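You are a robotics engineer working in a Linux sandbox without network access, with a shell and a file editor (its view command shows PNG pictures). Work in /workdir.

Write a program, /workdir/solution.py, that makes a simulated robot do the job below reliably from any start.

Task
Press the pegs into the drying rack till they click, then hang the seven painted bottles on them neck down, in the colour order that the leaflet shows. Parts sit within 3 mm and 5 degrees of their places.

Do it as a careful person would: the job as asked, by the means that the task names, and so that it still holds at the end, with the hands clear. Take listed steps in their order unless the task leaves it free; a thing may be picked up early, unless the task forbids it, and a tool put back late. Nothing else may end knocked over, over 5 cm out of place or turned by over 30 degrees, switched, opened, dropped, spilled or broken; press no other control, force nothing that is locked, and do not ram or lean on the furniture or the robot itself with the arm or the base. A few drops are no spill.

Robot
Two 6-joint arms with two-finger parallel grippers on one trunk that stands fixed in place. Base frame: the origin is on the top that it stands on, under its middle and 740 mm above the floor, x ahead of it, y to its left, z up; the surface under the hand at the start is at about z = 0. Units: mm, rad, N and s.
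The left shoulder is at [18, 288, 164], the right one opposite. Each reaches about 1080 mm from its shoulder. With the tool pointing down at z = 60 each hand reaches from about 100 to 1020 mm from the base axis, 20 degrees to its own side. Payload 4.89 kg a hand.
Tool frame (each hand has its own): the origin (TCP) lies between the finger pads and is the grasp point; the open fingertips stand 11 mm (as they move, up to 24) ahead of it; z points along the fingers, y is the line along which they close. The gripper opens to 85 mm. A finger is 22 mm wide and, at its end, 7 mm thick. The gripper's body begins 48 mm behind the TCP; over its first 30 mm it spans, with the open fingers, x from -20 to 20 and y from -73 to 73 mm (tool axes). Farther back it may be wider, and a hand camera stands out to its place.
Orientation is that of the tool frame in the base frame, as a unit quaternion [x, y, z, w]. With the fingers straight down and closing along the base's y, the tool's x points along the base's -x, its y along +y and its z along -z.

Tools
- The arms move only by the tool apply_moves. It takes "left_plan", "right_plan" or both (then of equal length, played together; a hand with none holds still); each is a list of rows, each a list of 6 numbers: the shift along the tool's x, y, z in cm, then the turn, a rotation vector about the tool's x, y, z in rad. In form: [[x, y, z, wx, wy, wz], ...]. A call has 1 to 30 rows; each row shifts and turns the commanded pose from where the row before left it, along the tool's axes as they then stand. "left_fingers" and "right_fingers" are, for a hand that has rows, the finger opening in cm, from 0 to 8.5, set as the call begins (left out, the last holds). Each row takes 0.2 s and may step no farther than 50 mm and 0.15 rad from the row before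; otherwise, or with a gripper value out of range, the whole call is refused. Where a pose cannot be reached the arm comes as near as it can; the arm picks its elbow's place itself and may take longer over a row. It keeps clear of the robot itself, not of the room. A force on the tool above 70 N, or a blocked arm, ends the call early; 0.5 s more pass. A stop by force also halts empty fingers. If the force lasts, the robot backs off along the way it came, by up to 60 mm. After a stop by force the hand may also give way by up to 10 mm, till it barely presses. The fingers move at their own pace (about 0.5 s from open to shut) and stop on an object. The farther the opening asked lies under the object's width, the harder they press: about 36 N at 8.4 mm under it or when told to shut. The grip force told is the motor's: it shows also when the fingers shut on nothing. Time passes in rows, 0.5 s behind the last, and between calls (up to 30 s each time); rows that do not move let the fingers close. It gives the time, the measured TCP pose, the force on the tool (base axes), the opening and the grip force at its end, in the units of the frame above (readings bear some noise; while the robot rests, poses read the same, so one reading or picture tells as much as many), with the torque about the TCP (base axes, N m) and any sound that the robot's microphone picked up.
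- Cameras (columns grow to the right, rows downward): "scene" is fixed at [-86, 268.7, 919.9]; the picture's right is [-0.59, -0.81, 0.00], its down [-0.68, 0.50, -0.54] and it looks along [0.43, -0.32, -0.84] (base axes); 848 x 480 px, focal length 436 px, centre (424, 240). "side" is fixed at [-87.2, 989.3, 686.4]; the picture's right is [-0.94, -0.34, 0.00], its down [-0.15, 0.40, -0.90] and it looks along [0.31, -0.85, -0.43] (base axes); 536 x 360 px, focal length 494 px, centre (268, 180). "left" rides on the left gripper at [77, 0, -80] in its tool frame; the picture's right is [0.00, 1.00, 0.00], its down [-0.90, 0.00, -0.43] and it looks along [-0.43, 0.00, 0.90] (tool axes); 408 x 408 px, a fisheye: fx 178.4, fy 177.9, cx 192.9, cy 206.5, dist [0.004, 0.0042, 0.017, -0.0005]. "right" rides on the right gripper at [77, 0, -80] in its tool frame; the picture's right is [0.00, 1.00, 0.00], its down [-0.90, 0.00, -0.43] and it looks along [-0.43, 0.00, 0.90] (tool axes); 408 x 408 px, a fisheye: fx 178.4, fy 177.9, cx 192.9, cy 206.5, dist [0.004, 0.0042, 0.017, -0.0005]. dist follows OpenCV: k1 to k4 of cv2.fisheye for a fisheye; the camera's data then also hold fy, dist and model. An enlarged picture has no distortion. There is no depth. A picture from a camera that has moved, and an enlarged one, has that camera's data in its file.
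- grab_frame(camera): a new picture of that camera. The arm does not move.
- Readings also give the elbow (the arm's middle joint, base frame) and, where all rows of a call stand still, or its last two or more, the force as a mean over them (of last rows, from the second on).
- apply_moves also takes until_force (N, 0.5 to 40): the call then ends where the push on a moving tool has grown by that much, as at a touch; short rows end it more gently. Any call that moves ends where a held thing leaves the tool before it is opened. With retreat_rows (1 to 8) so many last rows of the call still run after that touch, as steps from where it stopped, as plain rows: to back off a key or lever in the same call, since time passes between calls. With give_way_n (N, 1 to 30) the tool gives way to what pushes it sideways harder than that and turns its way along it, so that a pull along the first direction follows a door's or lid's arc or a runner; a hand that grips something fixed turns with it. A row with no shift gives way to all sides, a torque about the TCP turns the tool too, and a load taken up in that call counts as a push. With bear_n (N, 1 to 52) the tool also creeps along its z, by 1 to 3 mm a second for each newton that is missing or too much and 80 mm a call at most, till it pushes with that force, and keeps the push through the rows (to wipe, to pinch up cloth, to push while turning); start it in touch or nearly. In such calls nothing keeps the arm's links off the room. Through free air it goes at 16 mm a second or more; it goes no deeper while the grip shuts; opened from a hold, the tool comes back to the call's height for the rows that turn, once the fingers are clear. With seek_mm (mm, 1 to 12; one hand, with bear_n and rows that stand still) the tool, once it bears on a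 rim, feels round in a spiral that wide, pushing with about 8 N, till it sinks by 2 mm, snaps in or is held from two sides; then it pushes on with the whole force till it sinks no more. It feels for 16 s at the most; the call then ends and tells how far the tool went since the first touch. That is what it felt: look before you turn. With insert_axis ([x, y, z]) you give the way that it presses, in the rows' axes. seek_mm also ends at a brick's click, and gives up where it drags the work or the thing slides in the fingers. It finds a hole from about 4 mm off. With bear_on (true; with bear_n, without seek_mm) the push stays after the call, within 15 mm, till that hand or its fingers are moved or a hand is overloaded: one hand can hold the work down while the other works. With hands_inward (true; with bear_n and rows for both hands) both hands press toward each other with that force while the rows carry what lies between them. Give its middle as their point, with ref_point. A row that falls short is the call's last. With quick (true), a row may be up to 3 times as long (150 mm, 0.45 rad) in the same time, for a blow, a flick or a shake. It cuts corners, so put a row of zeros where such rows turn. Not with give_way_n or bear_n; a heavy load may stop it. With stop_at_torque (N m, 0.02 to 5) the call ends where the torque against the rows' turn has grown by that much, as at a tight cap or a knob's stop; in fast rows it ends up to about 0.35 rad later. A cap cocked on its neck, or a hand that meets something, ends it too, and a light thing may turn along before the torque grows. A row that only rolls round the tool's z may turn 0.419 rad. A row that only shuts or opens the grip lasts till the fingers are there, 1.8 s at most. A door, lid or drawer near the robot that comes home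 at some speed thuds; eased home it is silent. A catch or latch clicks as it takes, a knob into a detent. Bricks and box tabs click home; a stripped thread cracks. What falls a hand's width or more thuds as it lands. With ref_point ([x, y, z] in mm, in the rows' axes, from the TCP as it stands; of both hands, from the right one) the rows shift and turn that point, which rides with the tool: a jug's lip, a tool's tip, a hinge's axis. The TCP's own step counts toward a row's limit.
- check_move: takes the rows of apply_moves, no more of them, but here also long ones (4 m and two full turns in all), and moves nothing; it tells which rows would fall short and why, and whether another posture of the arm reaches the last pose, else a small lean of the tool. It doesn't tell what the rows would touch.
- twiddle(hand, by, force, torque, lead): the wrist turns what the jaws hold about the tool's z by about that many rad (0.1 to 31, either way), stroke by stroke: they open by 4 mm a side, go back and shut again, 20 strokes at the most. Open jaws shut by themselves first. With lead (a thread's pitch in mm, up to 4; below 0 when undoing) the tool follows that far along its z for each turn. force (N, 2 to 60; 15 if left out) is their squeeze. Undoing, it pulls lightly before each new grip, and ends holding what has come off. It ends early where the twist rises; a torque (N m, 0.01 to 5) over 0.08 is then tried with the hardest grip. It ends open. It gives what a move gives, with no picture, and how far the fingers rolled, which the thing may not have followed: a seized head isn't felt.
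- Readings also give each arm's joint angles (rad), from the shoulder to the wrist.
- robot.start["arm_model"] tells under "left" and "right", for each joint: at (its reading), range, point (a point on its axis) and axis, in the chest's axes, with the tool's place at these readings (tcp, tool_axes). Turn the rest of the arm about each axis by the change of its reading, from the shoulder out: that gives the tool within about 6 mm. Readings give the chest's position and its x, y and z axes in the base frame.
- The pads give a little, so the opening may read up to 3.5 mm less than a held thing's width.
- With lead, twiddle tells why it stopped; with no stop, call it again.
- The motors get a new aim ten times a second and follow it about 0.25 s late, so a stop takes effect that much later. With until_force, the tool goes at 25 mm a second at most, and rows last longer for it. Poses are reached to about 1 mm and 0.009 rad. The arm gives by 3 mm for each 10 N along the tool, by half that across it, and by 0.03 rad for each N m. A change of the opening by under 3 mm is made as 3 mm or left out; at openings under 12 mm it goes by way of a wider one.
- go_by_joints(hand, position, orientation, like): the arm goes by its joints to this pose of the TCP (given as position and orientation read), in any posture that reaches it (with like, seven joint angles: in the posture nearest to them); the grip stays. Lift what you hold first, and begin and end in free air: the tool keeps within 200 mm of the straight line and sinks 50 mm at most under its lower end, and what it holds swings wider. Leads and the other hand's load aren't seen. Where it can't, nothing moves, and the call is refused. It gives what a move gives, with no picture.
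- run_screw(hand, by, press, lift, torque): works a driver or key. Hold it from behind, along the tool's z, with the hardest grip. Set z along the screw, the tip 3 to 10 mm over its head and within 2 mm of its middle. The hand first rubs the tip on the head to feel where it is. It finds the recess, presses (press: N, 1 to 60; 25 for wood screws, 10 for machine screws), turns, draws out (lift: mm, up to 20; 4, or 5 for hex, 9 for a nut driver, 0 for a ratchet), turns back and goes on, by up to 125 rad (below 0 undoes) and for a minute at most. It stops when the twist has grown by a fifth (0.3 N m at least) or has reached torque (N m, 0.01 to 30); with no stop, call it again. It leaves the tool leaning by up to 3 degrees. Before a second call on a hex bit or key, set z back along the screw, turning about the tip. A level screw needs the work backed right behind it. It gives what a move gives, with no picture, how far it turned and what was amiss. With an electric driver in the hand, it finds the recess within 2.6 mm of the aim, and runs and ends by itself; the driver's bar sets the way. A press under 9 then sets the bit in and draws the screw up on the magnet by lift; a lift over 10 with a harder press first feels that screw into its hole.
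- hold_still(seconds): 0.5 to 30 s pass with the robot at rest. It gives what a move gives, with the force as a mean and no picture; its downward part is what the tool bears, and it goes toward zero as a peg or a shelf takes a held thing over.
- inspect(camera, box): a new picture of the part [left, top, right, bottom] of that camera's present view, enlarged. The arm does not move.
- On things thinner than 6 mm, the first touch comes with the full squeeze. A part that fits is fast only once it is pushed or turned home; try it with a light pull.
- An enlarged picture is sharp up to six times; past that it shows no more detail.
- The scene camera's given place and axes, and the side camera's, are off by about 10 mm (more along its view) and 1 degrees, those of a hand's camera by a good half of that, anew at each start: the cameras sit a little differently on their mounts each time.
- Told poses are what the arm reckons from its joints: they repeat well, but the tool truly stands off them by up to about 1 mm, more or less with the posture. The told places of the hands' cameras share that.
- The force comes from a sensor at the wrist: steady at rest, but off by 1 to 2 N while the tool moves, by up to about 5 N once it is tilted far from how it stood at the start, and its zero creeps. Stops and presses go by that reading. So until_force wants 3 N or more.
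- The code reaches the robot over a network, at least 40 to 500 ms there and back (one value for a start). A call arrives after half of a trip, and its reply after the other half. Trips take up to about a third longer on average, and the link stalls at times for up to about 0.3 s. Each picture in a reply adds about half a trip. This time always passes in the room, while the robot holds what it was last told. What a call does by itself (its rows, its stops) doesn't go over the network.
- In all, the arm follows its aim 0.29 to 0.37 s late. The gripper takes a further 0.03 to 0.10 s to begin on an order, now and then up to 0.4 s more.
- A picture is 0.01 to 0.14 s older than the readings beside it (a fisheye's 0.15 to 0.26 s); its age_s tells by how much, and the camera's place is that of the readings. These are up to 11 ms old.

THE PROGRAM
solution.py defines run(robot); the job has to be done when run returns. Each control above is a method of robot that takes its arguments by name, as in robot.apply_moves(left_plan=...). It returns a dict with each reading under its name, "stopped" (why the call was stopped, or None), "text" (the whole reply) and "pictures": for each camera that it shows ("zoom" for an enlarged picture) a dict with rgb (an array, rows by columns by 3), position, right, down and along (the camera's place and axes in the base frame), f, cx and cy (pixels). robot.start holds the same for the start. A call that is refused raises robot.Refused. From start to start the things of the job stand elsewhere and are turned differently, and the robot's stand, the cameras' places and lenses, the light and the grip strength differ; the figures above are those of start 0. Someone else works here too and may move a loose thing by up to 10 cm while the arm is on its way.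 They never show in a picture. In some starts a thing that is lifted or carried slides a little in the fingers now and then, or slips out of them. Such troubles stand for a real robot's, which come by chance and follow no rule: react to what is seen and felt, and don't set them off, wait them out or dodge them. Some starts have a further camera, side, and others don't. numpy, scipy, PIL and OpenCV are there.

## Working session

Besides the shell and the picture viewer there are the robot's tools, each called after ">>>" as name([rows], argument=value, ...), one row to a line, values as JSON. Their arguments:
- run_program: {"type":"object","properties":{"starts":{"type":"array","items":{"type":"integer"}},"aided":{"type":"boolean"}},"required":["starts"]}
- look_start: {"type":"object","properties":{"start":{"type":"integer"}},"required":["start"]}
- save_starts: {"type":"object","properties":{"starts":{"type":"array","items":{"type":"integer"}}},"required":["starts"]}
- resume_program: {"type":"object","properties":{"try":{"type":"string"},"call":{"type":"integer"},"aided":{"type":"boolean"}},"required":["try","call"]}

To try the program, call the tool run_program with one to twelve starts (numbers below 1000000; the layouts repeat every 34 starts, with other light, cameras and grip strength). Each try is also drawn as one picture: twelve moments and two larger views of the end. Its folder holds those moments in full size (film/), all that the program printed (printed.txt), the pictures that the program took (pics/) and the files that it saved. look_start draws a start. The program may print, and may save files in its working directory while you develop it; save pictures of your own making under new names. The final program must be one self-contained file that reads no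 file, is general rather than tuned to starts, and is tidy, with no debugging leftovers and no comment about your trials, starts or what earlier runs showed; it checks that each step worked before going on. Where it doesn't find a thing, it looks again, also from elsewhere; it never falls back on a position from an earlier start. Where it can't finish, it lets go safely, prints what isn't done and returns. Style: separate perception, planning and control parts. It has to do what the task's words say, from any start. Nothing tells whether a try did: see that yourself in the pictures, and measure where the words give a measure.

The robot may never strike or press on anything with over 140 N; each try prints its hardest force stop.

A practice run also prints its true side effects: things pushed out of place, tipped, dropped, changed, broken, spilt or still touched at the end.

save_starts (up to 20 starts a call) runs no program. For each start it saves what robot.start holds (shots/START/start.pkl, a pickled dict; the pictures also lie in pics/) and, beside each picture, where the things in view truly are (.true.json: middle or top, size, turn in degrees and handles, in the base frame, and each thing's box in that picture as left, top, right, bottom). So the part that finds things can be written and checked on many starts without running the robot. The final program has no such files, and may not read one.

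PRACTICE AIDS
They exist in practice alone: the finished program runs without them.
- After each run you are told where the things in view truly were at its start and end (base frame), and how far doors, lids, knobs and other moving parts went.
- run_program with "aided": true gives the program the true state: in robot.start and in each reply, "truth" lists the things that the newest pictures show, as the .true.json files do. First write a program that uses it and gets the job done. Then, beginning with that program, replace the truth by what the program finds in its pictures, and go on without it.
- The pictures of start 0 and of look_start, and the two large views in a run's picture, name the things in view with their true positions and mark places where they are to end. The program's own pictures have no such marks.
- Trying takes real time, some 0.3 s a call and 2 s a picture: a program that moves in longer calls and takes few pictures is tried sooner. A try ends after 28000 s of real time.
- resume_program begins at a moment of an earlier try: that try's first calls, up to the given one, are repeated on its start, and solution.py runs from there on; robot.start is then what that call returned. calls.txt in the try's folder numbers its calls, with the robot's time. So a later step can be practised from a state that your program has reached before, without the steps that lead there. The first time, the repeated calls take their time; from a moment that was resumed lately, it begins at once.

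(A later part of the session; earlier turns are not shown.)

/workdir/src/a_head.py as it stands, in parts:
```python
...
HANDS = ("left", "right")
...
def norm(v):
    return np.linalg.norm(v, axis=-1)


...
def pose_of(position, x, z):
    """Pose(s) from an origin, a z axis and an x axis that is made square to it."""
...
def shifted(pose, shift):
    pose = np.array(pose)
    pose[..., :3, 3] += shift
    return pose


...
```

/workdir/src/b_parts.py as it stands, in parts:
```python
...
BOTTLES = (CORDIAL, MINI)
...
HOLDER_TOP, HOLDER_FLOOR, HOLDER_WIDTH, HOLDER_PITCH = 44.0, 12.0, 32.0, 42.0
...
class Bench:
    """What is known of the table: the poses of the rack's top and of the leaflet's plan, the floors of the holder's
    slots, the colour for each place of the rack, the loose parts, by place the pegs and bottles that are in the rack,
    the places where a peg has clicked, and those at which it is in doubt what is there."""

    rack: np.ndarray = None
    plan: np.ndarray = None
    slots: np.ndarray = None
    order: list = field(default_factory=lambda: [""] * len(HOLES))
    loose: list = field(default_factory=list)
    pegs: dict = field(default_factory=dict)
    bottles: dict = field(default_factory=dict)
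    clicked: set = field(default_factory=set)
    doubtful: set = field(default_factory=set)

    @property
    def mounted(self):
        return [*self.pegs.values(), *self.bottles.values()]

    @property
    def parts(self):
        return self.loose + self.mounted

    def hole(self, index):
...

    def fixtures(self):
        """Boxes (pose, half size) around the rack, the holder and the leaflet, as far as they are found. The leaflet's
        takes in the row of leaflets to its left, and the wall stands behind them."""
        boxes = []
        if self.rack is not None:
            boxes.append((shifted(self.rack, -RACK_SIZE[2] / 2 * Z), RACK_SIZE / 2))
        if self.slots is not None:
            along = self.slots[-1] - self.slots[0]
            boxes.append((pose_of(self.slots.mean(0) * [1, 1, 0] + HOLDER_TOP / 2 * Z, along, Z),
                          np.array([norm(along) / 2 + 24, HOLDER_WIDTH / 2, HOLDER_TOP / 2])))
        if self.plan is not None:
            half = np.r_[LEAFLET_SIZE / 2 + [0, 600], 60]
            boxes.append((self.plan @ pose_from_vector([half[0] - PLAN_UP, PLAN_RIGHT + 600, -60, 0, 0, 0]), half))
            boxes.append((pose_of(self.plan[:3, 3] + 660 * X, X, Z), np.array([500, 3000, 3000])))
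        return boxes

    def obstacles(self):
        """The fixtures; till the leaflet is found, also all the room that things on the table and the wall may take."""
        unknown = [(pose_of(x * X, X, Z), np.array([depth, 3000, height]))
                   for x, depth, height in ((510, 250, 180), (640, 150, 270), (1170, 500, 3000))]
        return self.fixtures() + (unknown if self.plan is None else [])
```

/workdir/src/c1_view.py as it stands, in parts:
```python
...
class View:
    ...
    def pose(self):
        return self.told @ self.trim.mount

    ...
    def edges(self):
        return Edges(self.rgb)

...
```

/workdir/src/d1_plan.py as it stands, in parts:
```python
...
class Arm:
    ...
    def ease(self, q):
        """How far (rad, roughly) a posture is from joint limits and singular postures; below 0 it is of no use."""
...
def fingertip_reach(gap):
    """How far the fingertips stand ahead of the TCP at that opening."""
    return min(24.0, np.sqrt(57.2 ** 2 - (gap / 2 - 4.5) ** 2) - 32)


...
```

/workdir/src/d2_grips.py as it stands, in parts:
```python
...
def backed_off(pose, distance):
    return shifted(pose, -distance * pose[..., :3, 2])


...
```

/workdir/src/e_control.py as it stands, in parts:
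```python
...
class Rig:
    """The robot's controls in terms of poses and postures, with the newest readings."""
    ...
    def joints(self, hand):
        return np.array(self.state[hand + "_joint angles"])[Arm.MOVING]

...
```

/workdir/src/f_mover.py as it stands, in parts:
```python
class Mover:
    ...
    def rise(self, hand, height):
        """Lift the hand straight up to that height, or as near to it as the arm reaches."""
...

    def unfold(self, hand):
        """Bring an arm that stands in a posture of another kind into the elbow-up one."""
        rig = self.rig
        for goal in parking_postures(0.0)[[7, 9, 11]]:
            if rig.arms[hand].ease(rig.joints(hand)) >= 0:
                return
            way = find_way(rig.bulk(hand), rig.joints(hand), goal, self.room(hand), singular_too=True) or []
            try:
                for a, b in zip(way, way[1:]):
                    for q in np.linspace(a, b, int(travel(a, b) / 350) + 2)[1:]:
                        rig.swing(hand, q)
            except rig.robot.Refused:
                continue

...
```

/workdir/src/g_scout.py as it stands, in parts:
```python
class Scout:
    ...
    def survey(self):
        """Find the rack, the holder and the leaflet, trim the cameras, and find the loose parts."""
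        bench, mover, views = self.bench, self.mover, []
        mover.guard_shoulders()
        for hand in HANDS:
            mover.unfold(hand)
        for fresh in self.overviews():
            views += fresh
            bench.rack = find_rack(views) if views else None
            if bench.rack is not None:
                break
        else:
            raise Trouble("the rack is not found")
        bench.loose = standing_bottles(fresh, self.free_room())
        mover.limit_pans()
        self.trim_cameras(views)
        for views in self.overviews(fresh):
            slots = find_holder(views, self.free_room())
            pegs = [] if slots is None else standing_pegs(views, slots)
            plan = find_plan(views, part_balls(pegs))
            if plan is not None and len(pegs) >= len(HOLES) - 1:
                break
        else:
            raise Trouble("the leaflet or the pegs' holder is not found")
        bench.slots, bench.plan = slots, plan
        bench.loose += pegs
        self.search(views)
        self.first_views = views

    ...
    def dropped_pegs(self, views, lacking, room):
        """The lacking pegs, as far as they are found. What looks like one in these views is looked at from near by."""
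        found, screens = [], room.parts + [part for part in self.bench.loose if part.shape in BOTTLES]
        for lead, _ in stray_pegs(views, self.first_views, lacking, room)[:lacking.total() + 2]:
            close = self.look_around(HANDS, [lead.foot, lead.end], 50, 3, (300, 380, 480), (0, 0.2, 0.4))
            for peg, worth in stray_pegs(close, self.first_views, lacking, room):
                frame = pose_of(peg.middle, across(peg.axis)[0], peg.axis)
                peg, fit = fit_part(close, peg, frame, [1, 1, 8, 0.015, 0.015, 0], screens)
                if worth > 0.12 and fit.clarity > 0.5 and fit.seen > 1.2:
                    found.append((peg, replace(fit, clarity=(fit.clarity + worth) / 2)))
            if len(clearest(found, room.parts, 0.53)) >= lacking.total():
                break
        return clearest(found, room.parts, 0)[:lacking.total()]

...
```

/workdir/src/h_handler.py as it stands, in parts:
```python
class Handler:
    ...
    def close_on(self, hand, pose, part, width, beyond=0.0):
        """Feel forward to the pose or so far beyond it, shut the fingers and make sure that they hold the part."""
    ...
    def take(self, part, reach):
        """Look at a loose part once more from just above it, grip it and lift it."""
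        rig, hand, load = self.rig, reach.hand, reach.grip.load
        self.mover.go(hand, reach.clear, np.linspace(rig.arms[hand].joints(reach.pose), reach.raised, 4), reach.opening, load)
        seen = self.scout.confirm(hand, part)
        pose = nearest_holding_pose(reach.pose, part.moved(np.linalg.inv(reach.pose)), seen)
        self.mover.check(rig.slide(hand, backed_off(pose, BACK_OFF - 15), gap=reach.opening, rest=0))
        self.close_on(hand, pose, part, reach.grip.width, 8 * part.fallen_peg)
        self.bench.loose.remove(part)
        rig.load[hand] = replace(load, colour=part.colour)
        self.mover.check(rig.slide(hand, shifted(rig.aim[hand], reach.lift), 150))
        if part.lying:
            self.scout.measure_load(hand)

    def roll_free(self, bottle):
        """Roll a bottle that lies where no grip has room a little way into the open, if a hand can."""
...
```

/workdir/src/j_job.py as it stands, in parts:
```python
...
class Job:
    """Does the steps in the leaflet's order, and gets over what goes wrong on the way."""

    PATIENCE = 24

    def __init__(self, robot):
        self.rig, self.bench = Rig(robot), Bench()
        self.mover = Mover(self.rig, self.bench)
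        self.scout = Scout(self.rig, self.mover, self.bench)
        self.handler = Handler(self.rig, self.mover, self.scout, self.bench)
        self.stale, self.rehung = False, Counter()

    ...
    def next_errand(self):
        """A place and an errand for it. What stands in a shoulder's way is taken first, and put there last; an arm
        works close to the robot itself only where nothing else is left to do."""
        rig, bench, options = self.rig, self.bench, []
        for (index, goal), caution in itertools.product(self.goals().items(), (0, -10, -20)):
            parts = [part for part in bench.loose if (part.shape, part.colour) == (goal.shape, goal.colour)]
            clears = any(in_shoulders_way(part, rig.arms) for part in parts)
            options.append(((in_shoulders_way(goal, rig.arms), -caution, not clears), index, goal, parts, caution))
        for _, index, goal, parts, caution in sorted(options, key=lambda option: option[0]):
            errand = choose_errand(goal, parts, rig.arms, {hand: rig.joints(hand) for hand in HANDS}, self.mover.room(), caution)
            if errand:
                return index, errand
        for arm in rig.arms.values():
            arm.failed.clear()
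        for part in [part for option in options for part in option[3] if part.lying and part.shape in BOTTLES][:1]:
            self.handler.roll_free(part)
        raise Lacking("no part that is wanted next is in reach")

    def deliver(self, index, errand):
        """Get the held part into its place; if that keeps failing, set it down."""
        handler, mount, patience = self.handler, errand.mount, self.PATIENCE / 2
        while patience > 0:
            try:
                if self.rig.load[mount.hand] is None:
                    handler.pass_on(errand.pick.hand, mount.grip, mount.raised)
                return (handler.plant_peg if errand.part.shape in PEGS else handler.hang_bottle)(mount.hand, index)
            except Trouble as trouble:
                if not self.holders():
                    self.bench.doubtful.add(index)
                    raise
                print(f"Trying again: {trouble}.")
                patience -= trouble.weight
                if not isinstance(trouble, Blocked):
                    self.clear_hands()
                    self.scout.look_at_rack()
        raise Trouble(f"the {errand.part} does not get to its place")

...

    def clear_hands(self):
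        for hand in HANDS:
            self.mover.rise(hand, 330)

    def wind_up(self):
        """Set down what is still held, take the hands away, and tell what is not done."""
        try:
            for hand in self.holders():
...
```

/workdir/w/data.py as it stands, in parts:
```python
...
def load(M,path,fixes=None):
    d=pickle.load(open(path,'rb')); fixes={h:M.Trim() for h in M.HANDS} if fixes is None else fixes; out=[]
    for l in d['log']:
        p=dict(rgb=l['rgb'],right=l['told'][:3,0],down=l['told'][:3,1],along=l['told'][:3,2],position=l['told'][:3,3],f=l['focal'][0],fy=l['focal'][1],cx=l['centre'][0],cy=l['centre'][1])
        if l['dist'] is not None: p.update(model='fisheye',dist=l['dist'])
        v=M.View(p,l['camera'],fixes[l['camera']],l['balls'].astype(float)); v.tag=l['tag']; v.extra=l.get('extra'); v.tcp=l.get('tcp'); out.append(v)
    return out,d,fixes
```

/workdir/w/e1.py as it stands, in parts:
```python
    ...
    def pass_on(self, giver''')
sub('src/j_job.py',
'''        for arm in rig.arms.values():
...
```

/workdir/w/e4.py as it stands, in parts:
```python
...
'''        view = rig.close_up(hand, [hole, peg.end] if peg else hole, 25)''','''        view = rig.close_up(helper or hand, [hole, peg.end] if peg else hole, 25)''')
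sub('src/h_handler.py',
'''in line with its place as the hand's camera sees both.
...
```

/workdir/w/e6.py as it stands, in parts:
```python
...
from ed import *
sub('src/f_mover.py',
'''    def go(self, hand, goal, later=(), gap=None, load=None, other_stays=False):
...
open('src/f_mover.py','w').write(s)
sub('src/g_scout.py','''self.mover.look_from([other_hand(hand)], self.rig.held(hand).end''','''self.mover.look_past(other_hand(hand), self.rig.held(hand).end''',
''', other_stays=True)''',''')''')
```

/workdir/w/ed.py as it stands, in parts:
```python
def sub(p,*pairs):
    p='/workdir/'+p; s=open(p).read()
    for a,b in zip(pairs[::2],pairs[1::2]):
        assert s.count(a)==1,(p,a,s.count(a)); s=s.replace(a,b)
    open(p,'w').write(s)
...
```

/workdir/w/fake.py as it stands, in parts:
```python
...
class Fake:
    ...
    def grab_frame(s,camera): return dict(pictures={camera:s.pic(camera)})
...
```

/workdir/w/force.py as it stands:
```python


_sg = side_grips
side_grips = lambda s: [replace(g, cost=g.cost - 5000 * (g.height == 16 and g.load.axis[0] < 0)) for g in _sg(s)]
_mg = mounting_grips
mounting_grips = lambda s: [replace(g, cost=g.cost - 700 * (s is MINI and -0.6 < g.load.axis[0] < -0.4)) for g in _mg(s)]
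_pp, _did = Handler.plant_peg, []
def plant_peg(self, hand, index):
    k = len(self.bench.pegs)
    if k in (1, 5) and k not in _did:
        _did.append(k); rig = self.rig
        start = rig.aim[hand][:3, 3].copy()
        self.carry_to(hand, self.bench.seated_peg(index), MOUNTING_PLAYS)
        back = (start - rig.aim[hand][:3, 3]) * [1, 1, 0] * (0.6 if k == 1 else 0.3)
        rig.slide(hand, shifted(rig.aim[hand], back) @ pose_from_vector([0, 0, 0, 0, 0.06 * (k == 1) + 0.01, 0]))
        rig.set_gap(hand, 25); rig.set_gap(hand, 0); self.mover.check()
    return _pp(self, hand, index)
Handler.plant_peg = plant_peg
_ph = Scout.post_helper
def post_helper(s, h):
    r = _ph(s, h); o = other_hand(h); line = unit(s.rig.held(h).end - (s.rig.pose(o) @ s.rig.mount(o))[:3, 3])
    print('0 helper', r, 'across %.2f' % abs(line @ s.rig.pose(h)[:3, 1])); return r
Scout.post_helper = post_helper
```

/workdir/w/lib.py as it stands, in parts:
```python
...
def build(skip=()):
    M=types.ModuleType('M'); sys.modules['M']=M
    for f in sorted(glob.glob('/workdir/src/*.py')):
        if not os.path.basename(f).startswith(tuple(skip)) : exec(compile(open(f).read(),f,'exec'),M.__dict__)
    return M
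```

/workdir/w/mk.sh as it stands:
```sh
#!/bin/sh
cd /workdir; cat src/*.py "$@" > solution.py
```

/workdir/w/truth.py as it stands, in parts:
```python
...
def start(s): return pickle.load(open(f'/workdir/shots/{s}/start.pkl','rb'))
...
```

View /workdir/w/v_end2088.png

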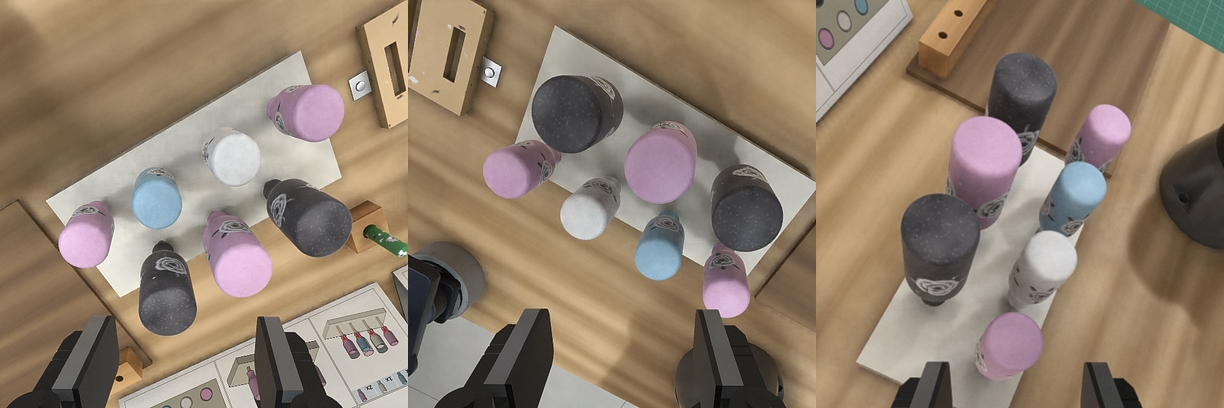

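```bash
cd /workdir; python - <<'E'
L=[l.split() for l in open('runs/027_start2085/calls.txt') if l[0].isdigit()]
t=0; out=[]
for n,tt,_,name,*r in L:
    d=float(tt)-t; t=float(tt)
    if 90<t<430: out.append(f"{n}{name[0]}{d:.1f}" if name=='apply_moves' else ('\n' if name=='grab_frame' else '')+name[0])
print(' '.join(out))
E
cat runs/027_start2074/pics/000_left.json | head -c 400; echo; python - <<'E'
import cv2,numpy as np
d='/workdir/runs/027_start2074/pics/'
a=[cv2.imread(d+f) for f in('000_scene.png','000_side.png','000_left.png')]
a=[cv2.resize(x,(int(x.shape[1]*420/x.shape[0]),420)) for x in a]
cv2.imwrite('/workdir/w/v_s2074.png',np.hstack(a))
E
```

```text
c 73a3.6 
g i 76a1.5 77a4.0 78a1.6 79a3.0 c 81a3.8 82a3.2 i i 85a1.9 86a1.4 87a3.1 88a2.0 89a2.2 c 91a1.4 92a1.6 93a1.3 94a1.7 95a2.0 c 97a4.0 
g i 100a1.6 101a3.9 102a1.6 103a3.0 c 105a4.2 106a3.2 i i 109a2.0 110a1.3 111a3.6 112a1.6 113a2.2 c 115a1.4 116a1.5 117a1.6 118a2.4 119a2.0 c 121a3.8 
g i 124a1.5 125a3.8 126a1.6 127a3.0 c 129a4.0 130a3.2 i i 133a2.0 134a1.3 135a3.7 136a1.6 137a2.2 c 139a1.2 140a1.6 141a1.6 142a2.4 143a2.0 c 145a2.6 
g i 148a1.6 149a3.8 150a1.5 151a3.0 c 153a3.6 154a3.2 i i 157a1.7 i i 160a1.9 161a1.4 162a3.6 163a1.7 164a2.2 c 166a1.2 167a1.6 168a1.5 169a2.4 170a2.0 c 172a3.6 
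g i 175a1.5 176a3.8 177a1.6 178a3.0 c 180a3.6 181a3.2 i i 184a1.9 185a1.4 186a3.4 187a1.6 188a2.2 c 190a1.2 191a1.6 192a1.6 193a2.4 194a1.9 c 196a3.6 
g i 199a1.6 200a4.0 201a1.6 202a2.9 c 204a3.6 205a3.2 i i 208a1.9 209a1.5 210a3.7 211a1.6 212a2.2 c 214a1.8 215a1.6 216a1.8 217a2.4 218a2.0 c 220a3.5 
g i 223a1.6 224a3.7 225a1.6 226a3.0 c 228a5.6 229a3.2 i i 232a1.9 233a1.4 234a3.6 235a1.6 236a2.1 c 238a1.2 239a1.6 240a1.5 241a2.4 242a2.0 c 244a5.2 
g i 247a1.8 248a3.8 249a1.6 250a3.2 c 252a4.0 253a4.2 c
{"position": [566.9, 76.1, 349.7], "right": [-0.002, 1.0, 0.0001], "down": [0.9027, 0.0018, 0.4303], "along": [0.4303, 0.0009, -0.9027], "f": 178.4, "cx": 192.9, "cy": 206.5, "fy": 177.9, "dist": [0.004, 0.0042, 0.017, -0.0005], "model": "fisheye", "age_s": 0.188}
```

View /workdir/w/v_s2074.png

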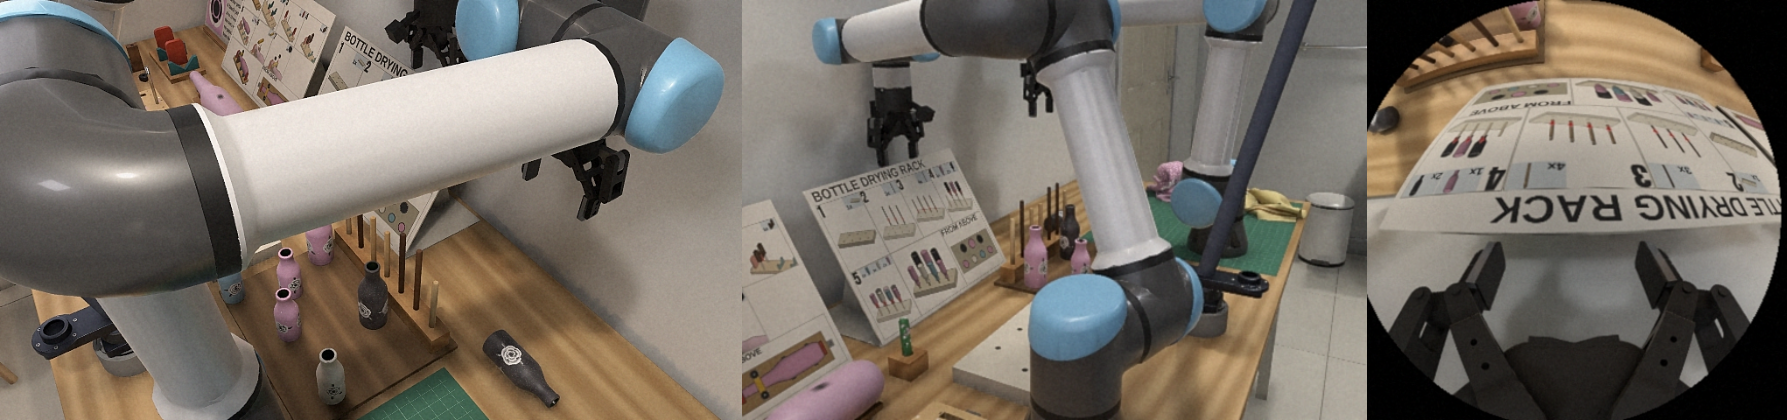

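```bash
cd /workdir; cat > w/probe.py <<'E'


_run = run
def run(robot):
    if "truth" not in robot.start:
        return _run(robot)
    s = robot.start
    print(s["time"], s["stopped"], s["text"][:420])
    print([(t["name"], t["centre"]) for c in ("scene", "side") if c == "scene" or True for t in _truth(robot, c) if "rack leaflet" in t["name"]])
def _truth(robot, c):
    try: return robot.grab_frame(camera=c)["truth"]
    except robot.Refused: return []
E
w/mk.sh w/probe.py; python - <<'E'
import pickle,glob,numpy as np
from scipy.spatial.transform import Rotation as R
rows=[]
for f in glob.glob('/workdir/shots/*/start.pkl'):
    s=pickle.load(open(f,'rb'))
    for h in('left','right'):
        p=s[h+'_position']; z=R.from_quat(s[h+'_orientation']).as_matrix()[:,2]
        rows.append((p[2],p[0],p[1],z[2],f.split('/')[-2],h,np.round(s[h+'_joint angles'],2).tolist()))
rows.sort(); print(len(rows),np.percentile([r[0] for r in rows],[0,10,50,90,100]))
for r in rows[:14]: print(r)
print('least down',sorted(r[3] for r in rows)[-3:])
E
grep -n "def find_way" -A48 src/d1_plan.py
```

```text
68 [255.4  261.66 310.45 360.53 365.3 ]
(255.4, 622.8, 141.9, np.float64(-1.0), '29', 'left', [0.24, 0.3, 0.0, 1.45, 1.76, 1.57, 0.24])
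(255.9, 622.9, 191.8, np.float64(-1.0), '1', 'left', [0.16, 0.26, 0.0, 1.51, 1.77, 1.57, 0.16])
(257.9, 556.4, -384.9, np.float64(-0.9999980000019999), '13', 'right', [-0.2, -0.01, 0.0, 1.81, 1.8, 1.57, -0.2])
(258.6, 473.3, -38.0, np.float64(-1.0), '30', 'left', [0.62, 0.28, 0.0, 1.48, 1.76, 1.57, 0.62])
(258.9, 508.5, -338.8, np.float64(-0.9999900000500002), '17', 'right', [-0.12, -0.11, 0.0, 1.9, 1.79, 1.57, -0.12])
(259.0, 627.9, -81.4, np.float64(-1.0), '3', 'right', [0.33, 0.39, 0.0, 1.33, 1.72, 1.57, 0.33])
(261.1, 551.8, -100.7, np.float64(-1.0), '14', 'left', [0.63, 0.52, 0.0, 1.12, 1.64, 1.57, 0.63])
(261.9, 612.1, 215.3, np.float64(-0.9999980000019999), '19', 'left', [0.13, 0.21, 0.0, 1.56, 1.76, 1.57, 0.13])
(262.3, 543.4, 139.1, np.float64(-0.9999980000019999), '27', 'left', [0.28, 0.14, 0.0, 1.64, 1.78, 1.57, 0.28])
(262.4, 474.7, -13.9, np.float64(-0.9999980000019999), '23', 'left', [0.58, 0.24, 0.0, 1.52, 1.76, 1.57, 0.58])
(262.9, 614.8, -216.2, np.float64(-1.0), '18', 'right', [0.12, 0.22, 0.0, 1.55, 1.76, 1.57, 0.12])
(263.4, 513.1, -227.0, np.float64(-1.0), '19', 'right', [0.13, -0.02, 0.0, 1.81, 1.78, 1.57, 0.13])
(263.8, 606.0, -292.9, np.float64(-0.9999980000019999), '2', 'right', [-0.01, 0.14, 0.0, 1.63, 1.78, 1.57, -0.01])
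(264.8, 671.1, -360.3, np.float64(-0.9999920000400002), '32', 'right', [-0.12, 0.27, 0.0, 1.48, 1.74, 1.57, -0.12])
least down [np.float64(-0.9999920000400002), np.float64(-0.9999920000320003), np.float64(-0.9999900000500002)]
270:def find_way(bulk, start, goal, room, singular_too=False):
271-    """Postures from start to goal such that the straight joint moves between them are free, or None."""
272-    arm, random = bulk.arm, np.random.default_rng(0)
273-    end_centres = bulk.centres([start, goal])
274-    end_lack = np.minimum(ball_slack(bulk, end_centres, room, PASSING) - 1, 0)
275-    least_ease = -np.inf if singular_too else min(arm.ease(start), arm.ease(goal), 0) - 0.01
276-
277-    def free(a, b):
278-        q = np.linspace(a, b, int(travel(a, b) / 25) + 2)
279-        if arm.ease(q).min() < least_ease:
280-            return False
281-        for offset in range(min(3, len(q))):
282-            centres = bulk.centres(q[offset::3])
283-            # A ball that is tight for room at an end of the way may stay so, in the same respect, while it is near that end.
284-            nearness = np.clip(2 - norm(centres[:, None] - end_centres) / 70, 0, 1)
285-            if (ball_slack(bulk, centres, room, PASSING) < (end_lack * nearness[:, :, None]).min(1)).any():
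286-                return False
287-        return True
288-
289-    def shortened(way):
290-        for _ in range(2):
291-            dense = np.concatenate([np.linspace(a, b, 4)[:-1] for a, b in zip(way, way[1:])] + [way[-1:]])
292-            way, at = [dense[0]], 0
293-            while at < len(dense) - 1:
294-                at = next(i for i in range(len(dense) - 1, at, -1) if i == at + 1 or free(dense[at], dense[i]))
295-                way.append(dense[at])
296-            way = way[::-1]
297-        return way
298-
299-    def rising(q):
300-        ways = [[np.array(q)]]
301-        for above in arm.joints(np.array([shifted(arm.pose(q), up * Z) for up in (60, 120, 180)])):
302-            if arm.ease(above) < 0 or not free(ways[-1][-1], above):
303-                break
304-            ways.append(ways[-1] + [above])
305-        return ways
306-
307-    if free(start, goal):
308-        return [start, goal]
309-    trees = rising(start), rising(goal)
310-    for attempt in range(500):
311-        grown, other = trees[attempt % 2], trees[1 - attempt % 2]
312-        sample = start + random.random() * (goal - start) + random.normal(0, 0.25 + attempt / 500, 6)
313-        sample = np.clip(sample, arm.limits[:, 0] + 0.1, arm.limits[:, 1] - 0.1)
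314-        branch = min(grown, key=lambda way: travel(way[-1], sample))
315-        sample = branch[-1] + (sample - branch[-1]) * min(1, 400 / travel(branch[-1], sample))
316-        if free(branch[-1], sample):
317-            grown.append(branch + [sample])
318-            meeting = min(other, key=lambda way: travel(way[-1], sample))
```

```bash
cd /workdir; ls runs/027_start2088/film; ls runs/027_start2088/pics | grep png | grep -v zoom | sort -n | tr '\n' ' '; grep grab_frame runs/027_start2088/calls.txt | tr '\n' ';'
```

```text
00_0s.png
01_50s.png
02_113s.png
03_182s.png
04_286s.png
05_456s.png
06_763s.png
07_945s.png
08_1181s.png
09_1469s.png
10_1809s.png
11_2188s.png
000_left.png 000_right.png 000_scene.png 000_side.png 101_right.png 130_right.png 158_right.png 185_right.png 292_right.png 317_right.png 343_right.png 369_right.png 539_right.png 642_right.png 792_right.png 957_right.png 999_right.png 1059_right.png 1098_right.png 1130_right.png 1167_right.png 1204_right.png 1239_right.png 1299_right.png 1329_right.png 84 121.1 s grab_frame;108 165.1 s grab_frame;132 207.8 s grab_frame;156 250.5 s grab_frame;254 409.2 s grab_frame;278 453.9 s grab_frame;302 498.6 s grab_frame;326 542.4 s grab_frame;489 821.0 s grab_frame;589 984.6 s grab_frame;735 1211.5 s grab_frame;896 1476.1 s grab_frame;937 1556.7 s grab_frame;997 1625.7 s grab_frame;1035 1700.4 s grab_frame;1066 1760.3 s grab_frame;1102 1828.9 s grab_frame;1139 1902.8 s grab_frame;1173 1967.3 s grab_frame;1232 2040.2 s grab_frame;1262 2102.9 s grab_frame;
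```

>>> resume_program(try="027_start2074", call=2, aided=true)

```text
start 2074: the program ran to its end; ended at 4 s after 2 calls; force stops 0; side effects: none; picture: runs/028_start2074/film.png
truly, at the start (base frame, mm): mini bottle middle [267.0, -40.0, 59.0], turned 2.0 degrees; mini bottle middle [228.0, -249.0, 59.0], turned -19.0 degrees; mini bottle middle [179.0, 8.0, 59.0], turned -117.0 degrees; mini bottle middle [225.0, -116.0, 59.0], turned 178.0 degrees; cordial bottle middle [484.0, -380.0, 24.0], turned -180.0 degrees; cordial bottle middle [351.0, 5.0, 74.0], turned 22.0 degrees; cordial bottle middle [354.0, -167.0, 74.0], turned -78.0 degrees; short peg middle [410.0, 1.0, 80.0], turned -90.0 degrees; short peg middle [410.0, -83.0, 80.0], turned -90.0 degrees; short peg middle [410.0, -125.0, 80.0], turned -90.0 degrees; short peg middle [410.0, -251.0, 80.0], turned -90.0 degrees; long peg middle [410.0, -41.0, 95.0], turned -90.0 degrees; long peg middle [410.0, -167.0, 95.0], turned -90.0 degrees; long peg middle [410.0, -209.0, 95.0], turned -90.0 degrees; drying rack leaflet middle [568.0, 133.0, 133.0], turned -89.0 degrees; bottle board middle [300.0, -125.0, 22.0], turned -90.0 degrees
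truly, at the end (base frame, mm): mini bottle middle [267.0, -40.0, 59.0], turned 2.0 degrees; mini bottle middle [228.0, -249.0, 59.0], turned -19.0 degrees; mini bottle middle [179.0, 8.0, 59.0], turned -117.0 degrees; mini bottle middle [225.0, -116.0, 59.0], turned 178.0 degrees; cordial bottle middle [484.0, -380.0, 24.0], turned -180.0 degrees; cordial bottle middle [351.0, 5.0, 74.0], turned 22.0 degrees; cordial bottle middle [354.0, -167.0, 74.0], turned -78.0 degrees; short peg middle [410.0, 1.0, 80.0], turned -90.0 degrees; short peg middle [410.0, -83.0, 80.0], turned -90.0 degrees; short peg middle [410.0, -125.0, 80.0], turned -90.0 degrees; short peg middle [410.0, -251.0, 80.0], turned -90.0 degrees; long peg middle [410.0, -41.0, 95.0], turned -90.0 degrees; long peg middle [410.0, -167.0, 95.0], turned -90.0 degrees; long peg middle [410.0, -209.0, 95.0], turned -90.0 degrees; drying rack leaflet middle [553.0, 128.0, 133.0], turned -92.0 degrees; drying rack middle [230.0, 215.0, 14.0], turned -90.0 degrees
3.3 None time: 3.3
left_position: [376.4, 102.3, 362.9]
left_orientation: [0.256, 0.959, 0.031, -0.117]
left_wrist_force: [0.5, 0.0, 0.2]
left_torque: [0.02, 0.06, 0.01]
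left_finger_gap: 85.1
left_gripper_force: 0.2
left_joint angles: [0.489, -0.002, 0.0, 1.489, 1.244, 1.578, -0.033]
left_elbow: [56.1, 414.1, 588.9]
right_position: [521.5, -333.6, 327.4]
right_orientation: [-0.001, 1.0, 0.0, -0.001]
right_wrist_force: [0.4, 0
[('drying rack leaflet', [553.0, 128.0, 133.0]), ('drying rack leaflet', [553.0, 128.0, 133.0])]
```

>>> resume_program(try="027_start2085", call=94, aided=true)

```text
start 2085: the program ran to its end; ended at 141 s after 2 calls; force stops 1, the hardest at 70 N; side effects: dry peg4 is still touched; picture: runs/029_start2085/film.png
truly, at the start (base frame, mm): mini bottle middle [290.0, -191.0, 59.0], turned 82.0 degrees; mini bottle middle [288.0, -260.0, 59.0], turned 178.0 degrees; mini bottle middle [212.0, -1.0, 59.0], turned 116.0 degrees; mini bottle middle [331.0, -33.0, 59.0], turned 176.0 degrees; cordial bottle middle [420.0, -376.0, 65.0], turned -116.0 degrees; cordial bottle middle [216.0, -160.0, 74.0], turned -78.0 degrees; cordial bottle middle [527.0, -320.0, 65.0], turned -74.0 degrees; short peg middle [460.0, 1.0, 80.0], turned -90.0 degrees; short peg middle [460.0, -83.0, 80.0], turned -90.0 degrees; short peg middle [460.0, -125.0, 80.0], turned -90.0 degrees; short peg middle [460.0, -251.0, 80.0], turned -90.0 degrees; long peg middle [460.0, -41.0, 95.0], turned -90.0 degrees; long peg middle [460.0, -167.0, 95.0], turned -90.0 degrees; long peg middle [460.0, -209.0, 95.0], turned -90.0 degrees; drying rack leaflet middle [615.0, 161.0, 133.0], turned -92.0 degrees; fingertip dauber middle [432.0, 375.0, 50.0], turned -90.0 degrees
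truly, at the end (base frame, mm): mini bottle middle [290.0, -191.0, 59.0], turned 82.0 degrees; mini bottle middle [288.0, -260.0, 59.0], turned 178.0 degrees; mini bottle middle [212.0, -1.0, 59.0], turned 116.0 degrees; mini bottle middle [331.0, -33.0, 59.0], turned 176.0 degrees; cordial bottle middle [420.0, -376.0, 65.0], turned -116.0 degrees; cordial bottle middle [216.0, -160.0, 74.0], turned -78.0 degrees; cordial bottle middle [527.0, -320.0, 65.0], turned -74.0 degrees; short peg middle [460.0, 1.0, 80.0], turned -90.0 degrees; short peg middle [460.0, -83.0, 80.0], turned -90.0 degrees; short peg middle [460.0, -125.0, 80.0], turned -90.0 degrees; short peg middle [460.0, -251.0, 80.0], turned -90.0 degrees; long peg middle [316.0, 286.0, 90.0], turned -60.0 degrees; long peg middle [460.0, -167.0, 95.0], turned -90.0 degrees; long peg middle [460.0, -209.0, 95.0], turned -90.0 degrees; drying rack middle [280.0, 215.0, 14.0], turned -90.0 degrees; fingertip dauber middle [432.0, 375.0, 50.0], turned -90.0 degrees
140.7 stopped in row 6 (right hand): the force on the tool passed its limit at 70 N (the readings are from after the stop); the commanded pose is now the measured one time: 140.7
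left_position: [-62.1, 244.7, 517.2]
left_orientation: [0.692, 0.722, 0.0, 0.001]
left_wrist_force: [-0.1, -1.0, -0.9]
left_mean force: [-0.17, -0.87, -0.79]
left_torque: [0.12, -0.02, 0.0]
left_finger_gap: 85.2
left_gripper_force: 0.1
left_joint angles: [1.504, -0.6, 0.0, 1.497, 0.899, 1.573, -0.026]
left_elbow: [36.9, 659.1, 515.0]
right_position: [317.0, 287.5, 196.9]
right_orientation: [0.0, 1.0, 0.00
[]
```

```bash
cd /workdir; python - <<'E'
import cv2,numpy as np,json
d='/workdir/runs/027_start2088/pics/'
top=[];bot=[]
for n in (539,642,792,957,999):
    a=cv2.imread(d+f'{n}_right.png'); b=cv2.imread(d+f'{n+1}_zoom.png'); print(n,json.load(open(d+f'{n}_right.json'))['position'])
    cv2.putText(a,str(n),(5,20),0,0.7,(0,255,0),2); top.append(cv2.resize(a,(340,340))); bot.append(cv2.resize(b,(340,340)))
cv2.imwrite('/workdir/w/v_miss.png',np.vstack([np.hstack(top),np.hstack(bot)]))
E
```

```text
539 [367.6, 2.3, 191.9]
642 [480.5, -557.6, 206.9]
792 [451.0, -112.9, 185.0]
957 [386.6, -24.6, 186.8]
999 [241.3, -410.2, 283.9]
```

View /workdir/w/v_miss.png

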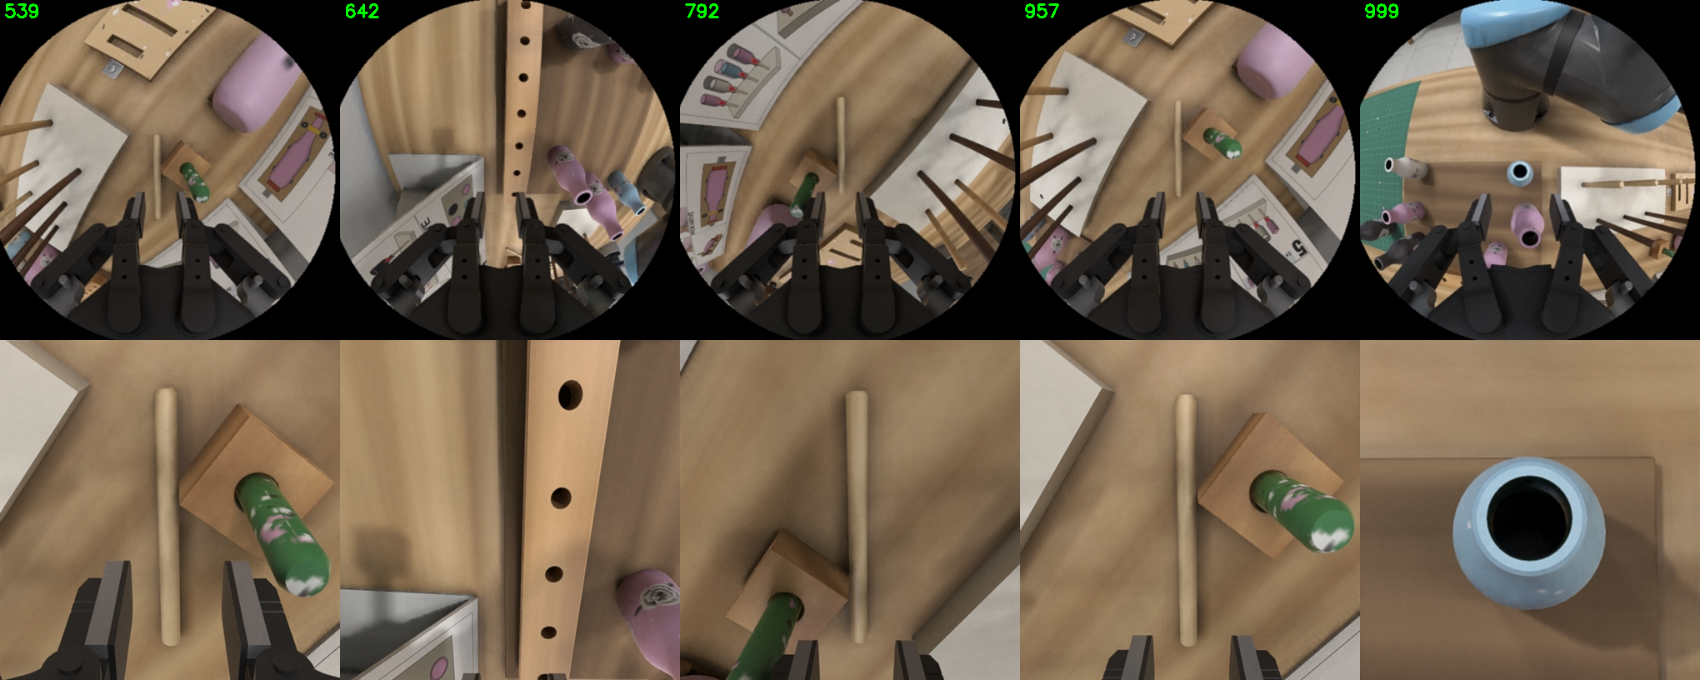

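```bash
cd /workdir; python - <<'E'
import sys; sys.path.insert(0,'w')
from ed import *
sub('src/g_scout.py','''        for hand in HANDS:
            mover.unfold(hand)
''','''        mover.clear_hands()
        for hand in HANDS:
            mover.unfold(hand)
''','''        found, screens = [], room.parts + [part for part in self.bench.loose if part.shape in BOTTLES]
''','''        found, screens = [], room.parts + [part for part in self.bench.loose if part.shape in BOTTLES]
        room = replace(room, boxes=[*room.boxes, self.bench.holder_box(14)])
''','''        """The lacking pegs, as far as they are found. What looks like one in these views is looked at from near by."""
''','''        """The lacking pegs, as far as they are found. What looks like one in these views is looked at from near by,
        but for the holder's own long edges."""
''')
sub('src/f_mover.py','''    def unfold(self, hand):
''','''    def clear_hands(self):
        """Lift both hands over all that stands on the table."""
        for hand in HANDS:
            self.rise(hand, 330)

    def unfold(self, hand):
''')
s=open('src/j_job.py').read()
s=s.replace('''    def clear_hands(self):
        for hand in HANDS:
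            self.mover.rise(hand, 330)

''','').replace('self.clear_hands()','self.mover.clear_hands()')
open('src/j_job.py','w').write(s)
sub('src/j_job.py','PATIENCE = 24','PATIENCE = 36','self.PATIENCE / 2','self.PATIENCE / 3','''            arm.failed.clear()
''','''            arm.failed.clear()
        bench.snags.clear()
''')
sub('src/b_parts.py','''    the places where a peg has clicked, and those at which it is in doubt what is there."""''',
'''    the places where a peg has clicked, those at which it is in doubt what is there, and boxes around the spots at
    which the fingers have failed to get at a fallen peg."""''',
'''    doubtful: set = field(default_factory=set)
''','''    doubtful: set = field(default_factory=set)
    snags: list = field(default_factory=list)
''','''            along = self.slots[-1] - self.slots[0]
            boxes.append((pose_of(self.slots.mean(0) * [1, 1, 0] + HOLDER_TOP / 2 * Z, along, Z),
                          np.array([norm(along) / 2 + 24, HOLDER_WIDTH / 2, HOLDER_TOP / 2])))
''','''            boxes.append(self.holder_box())
''','''    def fixtures(self):
''','''    def holder_box(self, margin=0.0):
        along = self.slots[-1] - self.slots[0]
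        return (pose_of(self.slots.mean(0) * [1, 1, 0] + HOLDER_TOP / 2 * Z, along, Z),
                np.array([norm(along) / 2 + 24, HOLDER_WIDTH / 2, HOLDER_TOP / 2]) + margin)

    def fixtures(self):
''','''        """The fixtures; till the leaflet is found, also all the room that things on the table and the wall may take."""
''','''        """The fixtures and the snags; till the leaflet is found, also all the room that things on the table and the
        wall may take."""
''','return self.fixtures() + (unknown','return self.fixtures() + self.snags + (unknown')
sub('src/h_handler.py','''        self.close_on(hand, pose, part, reach.grip.width, 8 * part.fallen_peg)
''','''        try:
            self.close_on(hand, pose, part, reach.grip.width, 8 * part.fallen_peg)
        except Moved:
            if part.fallen_peg:
                tips = backed_off(pose, -fingertip_reach(reach.opening))
                self.bench.snags.append((tips, np.array([4, reach.opening / 2 + 7, 12])))
            raise
''')
E
grep -n "clear_hands\|PATIENCE" src/*.py w/drop*.py w/force.py; grep -n "def fingertip_reach" -A4 src/*.py; python - <<'E'
import pickle,glob,numpy as np,sys
sys.path.insert(0,'/workdir/w')
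from lib import build
M=build()
class R:
    def __init__(s,st): s.start=st
for f in sorted(glob.glob('/workdir/shots/*/start.pkl')):
    st=pickle.load(open(f,'rb')); rig=M.Rig(R(st))
    for h in M.HANDS:
        e=rig.arms[h].ease(rig.joints(h)); p=rig.pose(h); up=M.shifted(p,max(330-p[2,3],0)*M.Z); e2=rig.arms[h].ease(rig.arms[h].joints(up))
        if e<0 or e2<0: print(f.split('/')[-2],h,p[:3,3],round(float(e),2),round(float(e2),2),np.round(rig.joints(h),2))
E
grep -n "unfold" -B2 -A6 /workdir/w/*.md 2>/dev/null | head
```

```text
src/f_mover.py:85:    def clear_hands(self):
src/g_scout.py:56:        mover.clear_hands()
src/j_job.py:10:    PATIENCE = 36
src/j_job.py:49:        handler, mount, patience = self.handler, errand.mount, self.PATIENCE / 3
src/j_job.py:62:                    self.mover.clear_hands()
src/j_job.py:69:        self.mover.clear_hands()
src/j_job.py:123:        patience, most = self.PATIENCE, 0
src/j_job.py:134:                patience, most = self.PATIENCE, done
src/j_job.py:142:            self.mover.clear_hands()
w/drop.py:39:    self.clear_hands()
src/d1_plan.py:80:def fingertip_reach(gap):
src/d1_plan.py-81-    """How far the fingertips stand ahead of the TCP at that opening."""
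src/d1_plan.py-82-    return min(24.0, np.sqrt(57.2 ** 2 - (gap / 2 - 4.5) ** 2) - 32)
src/d1_plan.py-83-
src/d1_plan.py-84-
14 right [ 347.9 -910.   305.1] -4.28 1.16 [ 2.34 -1.41  0.78 -0.64  1.57  2.34]
30 right [  71.3 -638.6  334.7] -1.76 0.55 [ 2.28 -1.45  1.84  0.39  1.57  2.28]
31 right [ 165.2 -804.   305.6] -3.1 0.95 [ 2.18 -1.58  1.46 -0.13  1.57  2.18]
```

```bash
cd /workdir; sed -i 's/self.clear_hands()/self.mover.clear_hands()/' w/drop.py; cd w; (timeout 500 python t9.py 14 2>&1 | tail -2) & (timeout 500 python t9.py 29 2>&1 | tail -2); wait; cd ..; sed -i 's/^Job.advance = lambda self: .*/Job.advance = lambda self: len(self.bench.clicked) == 7 or _adv(self)/' w/drop1.py; w/mk.sh w/drop1.py w/dev.py
```

```text
14 761 284 21 [5, 5, 3] OK
29 792 293 35 [5, 5, 3] OK
```

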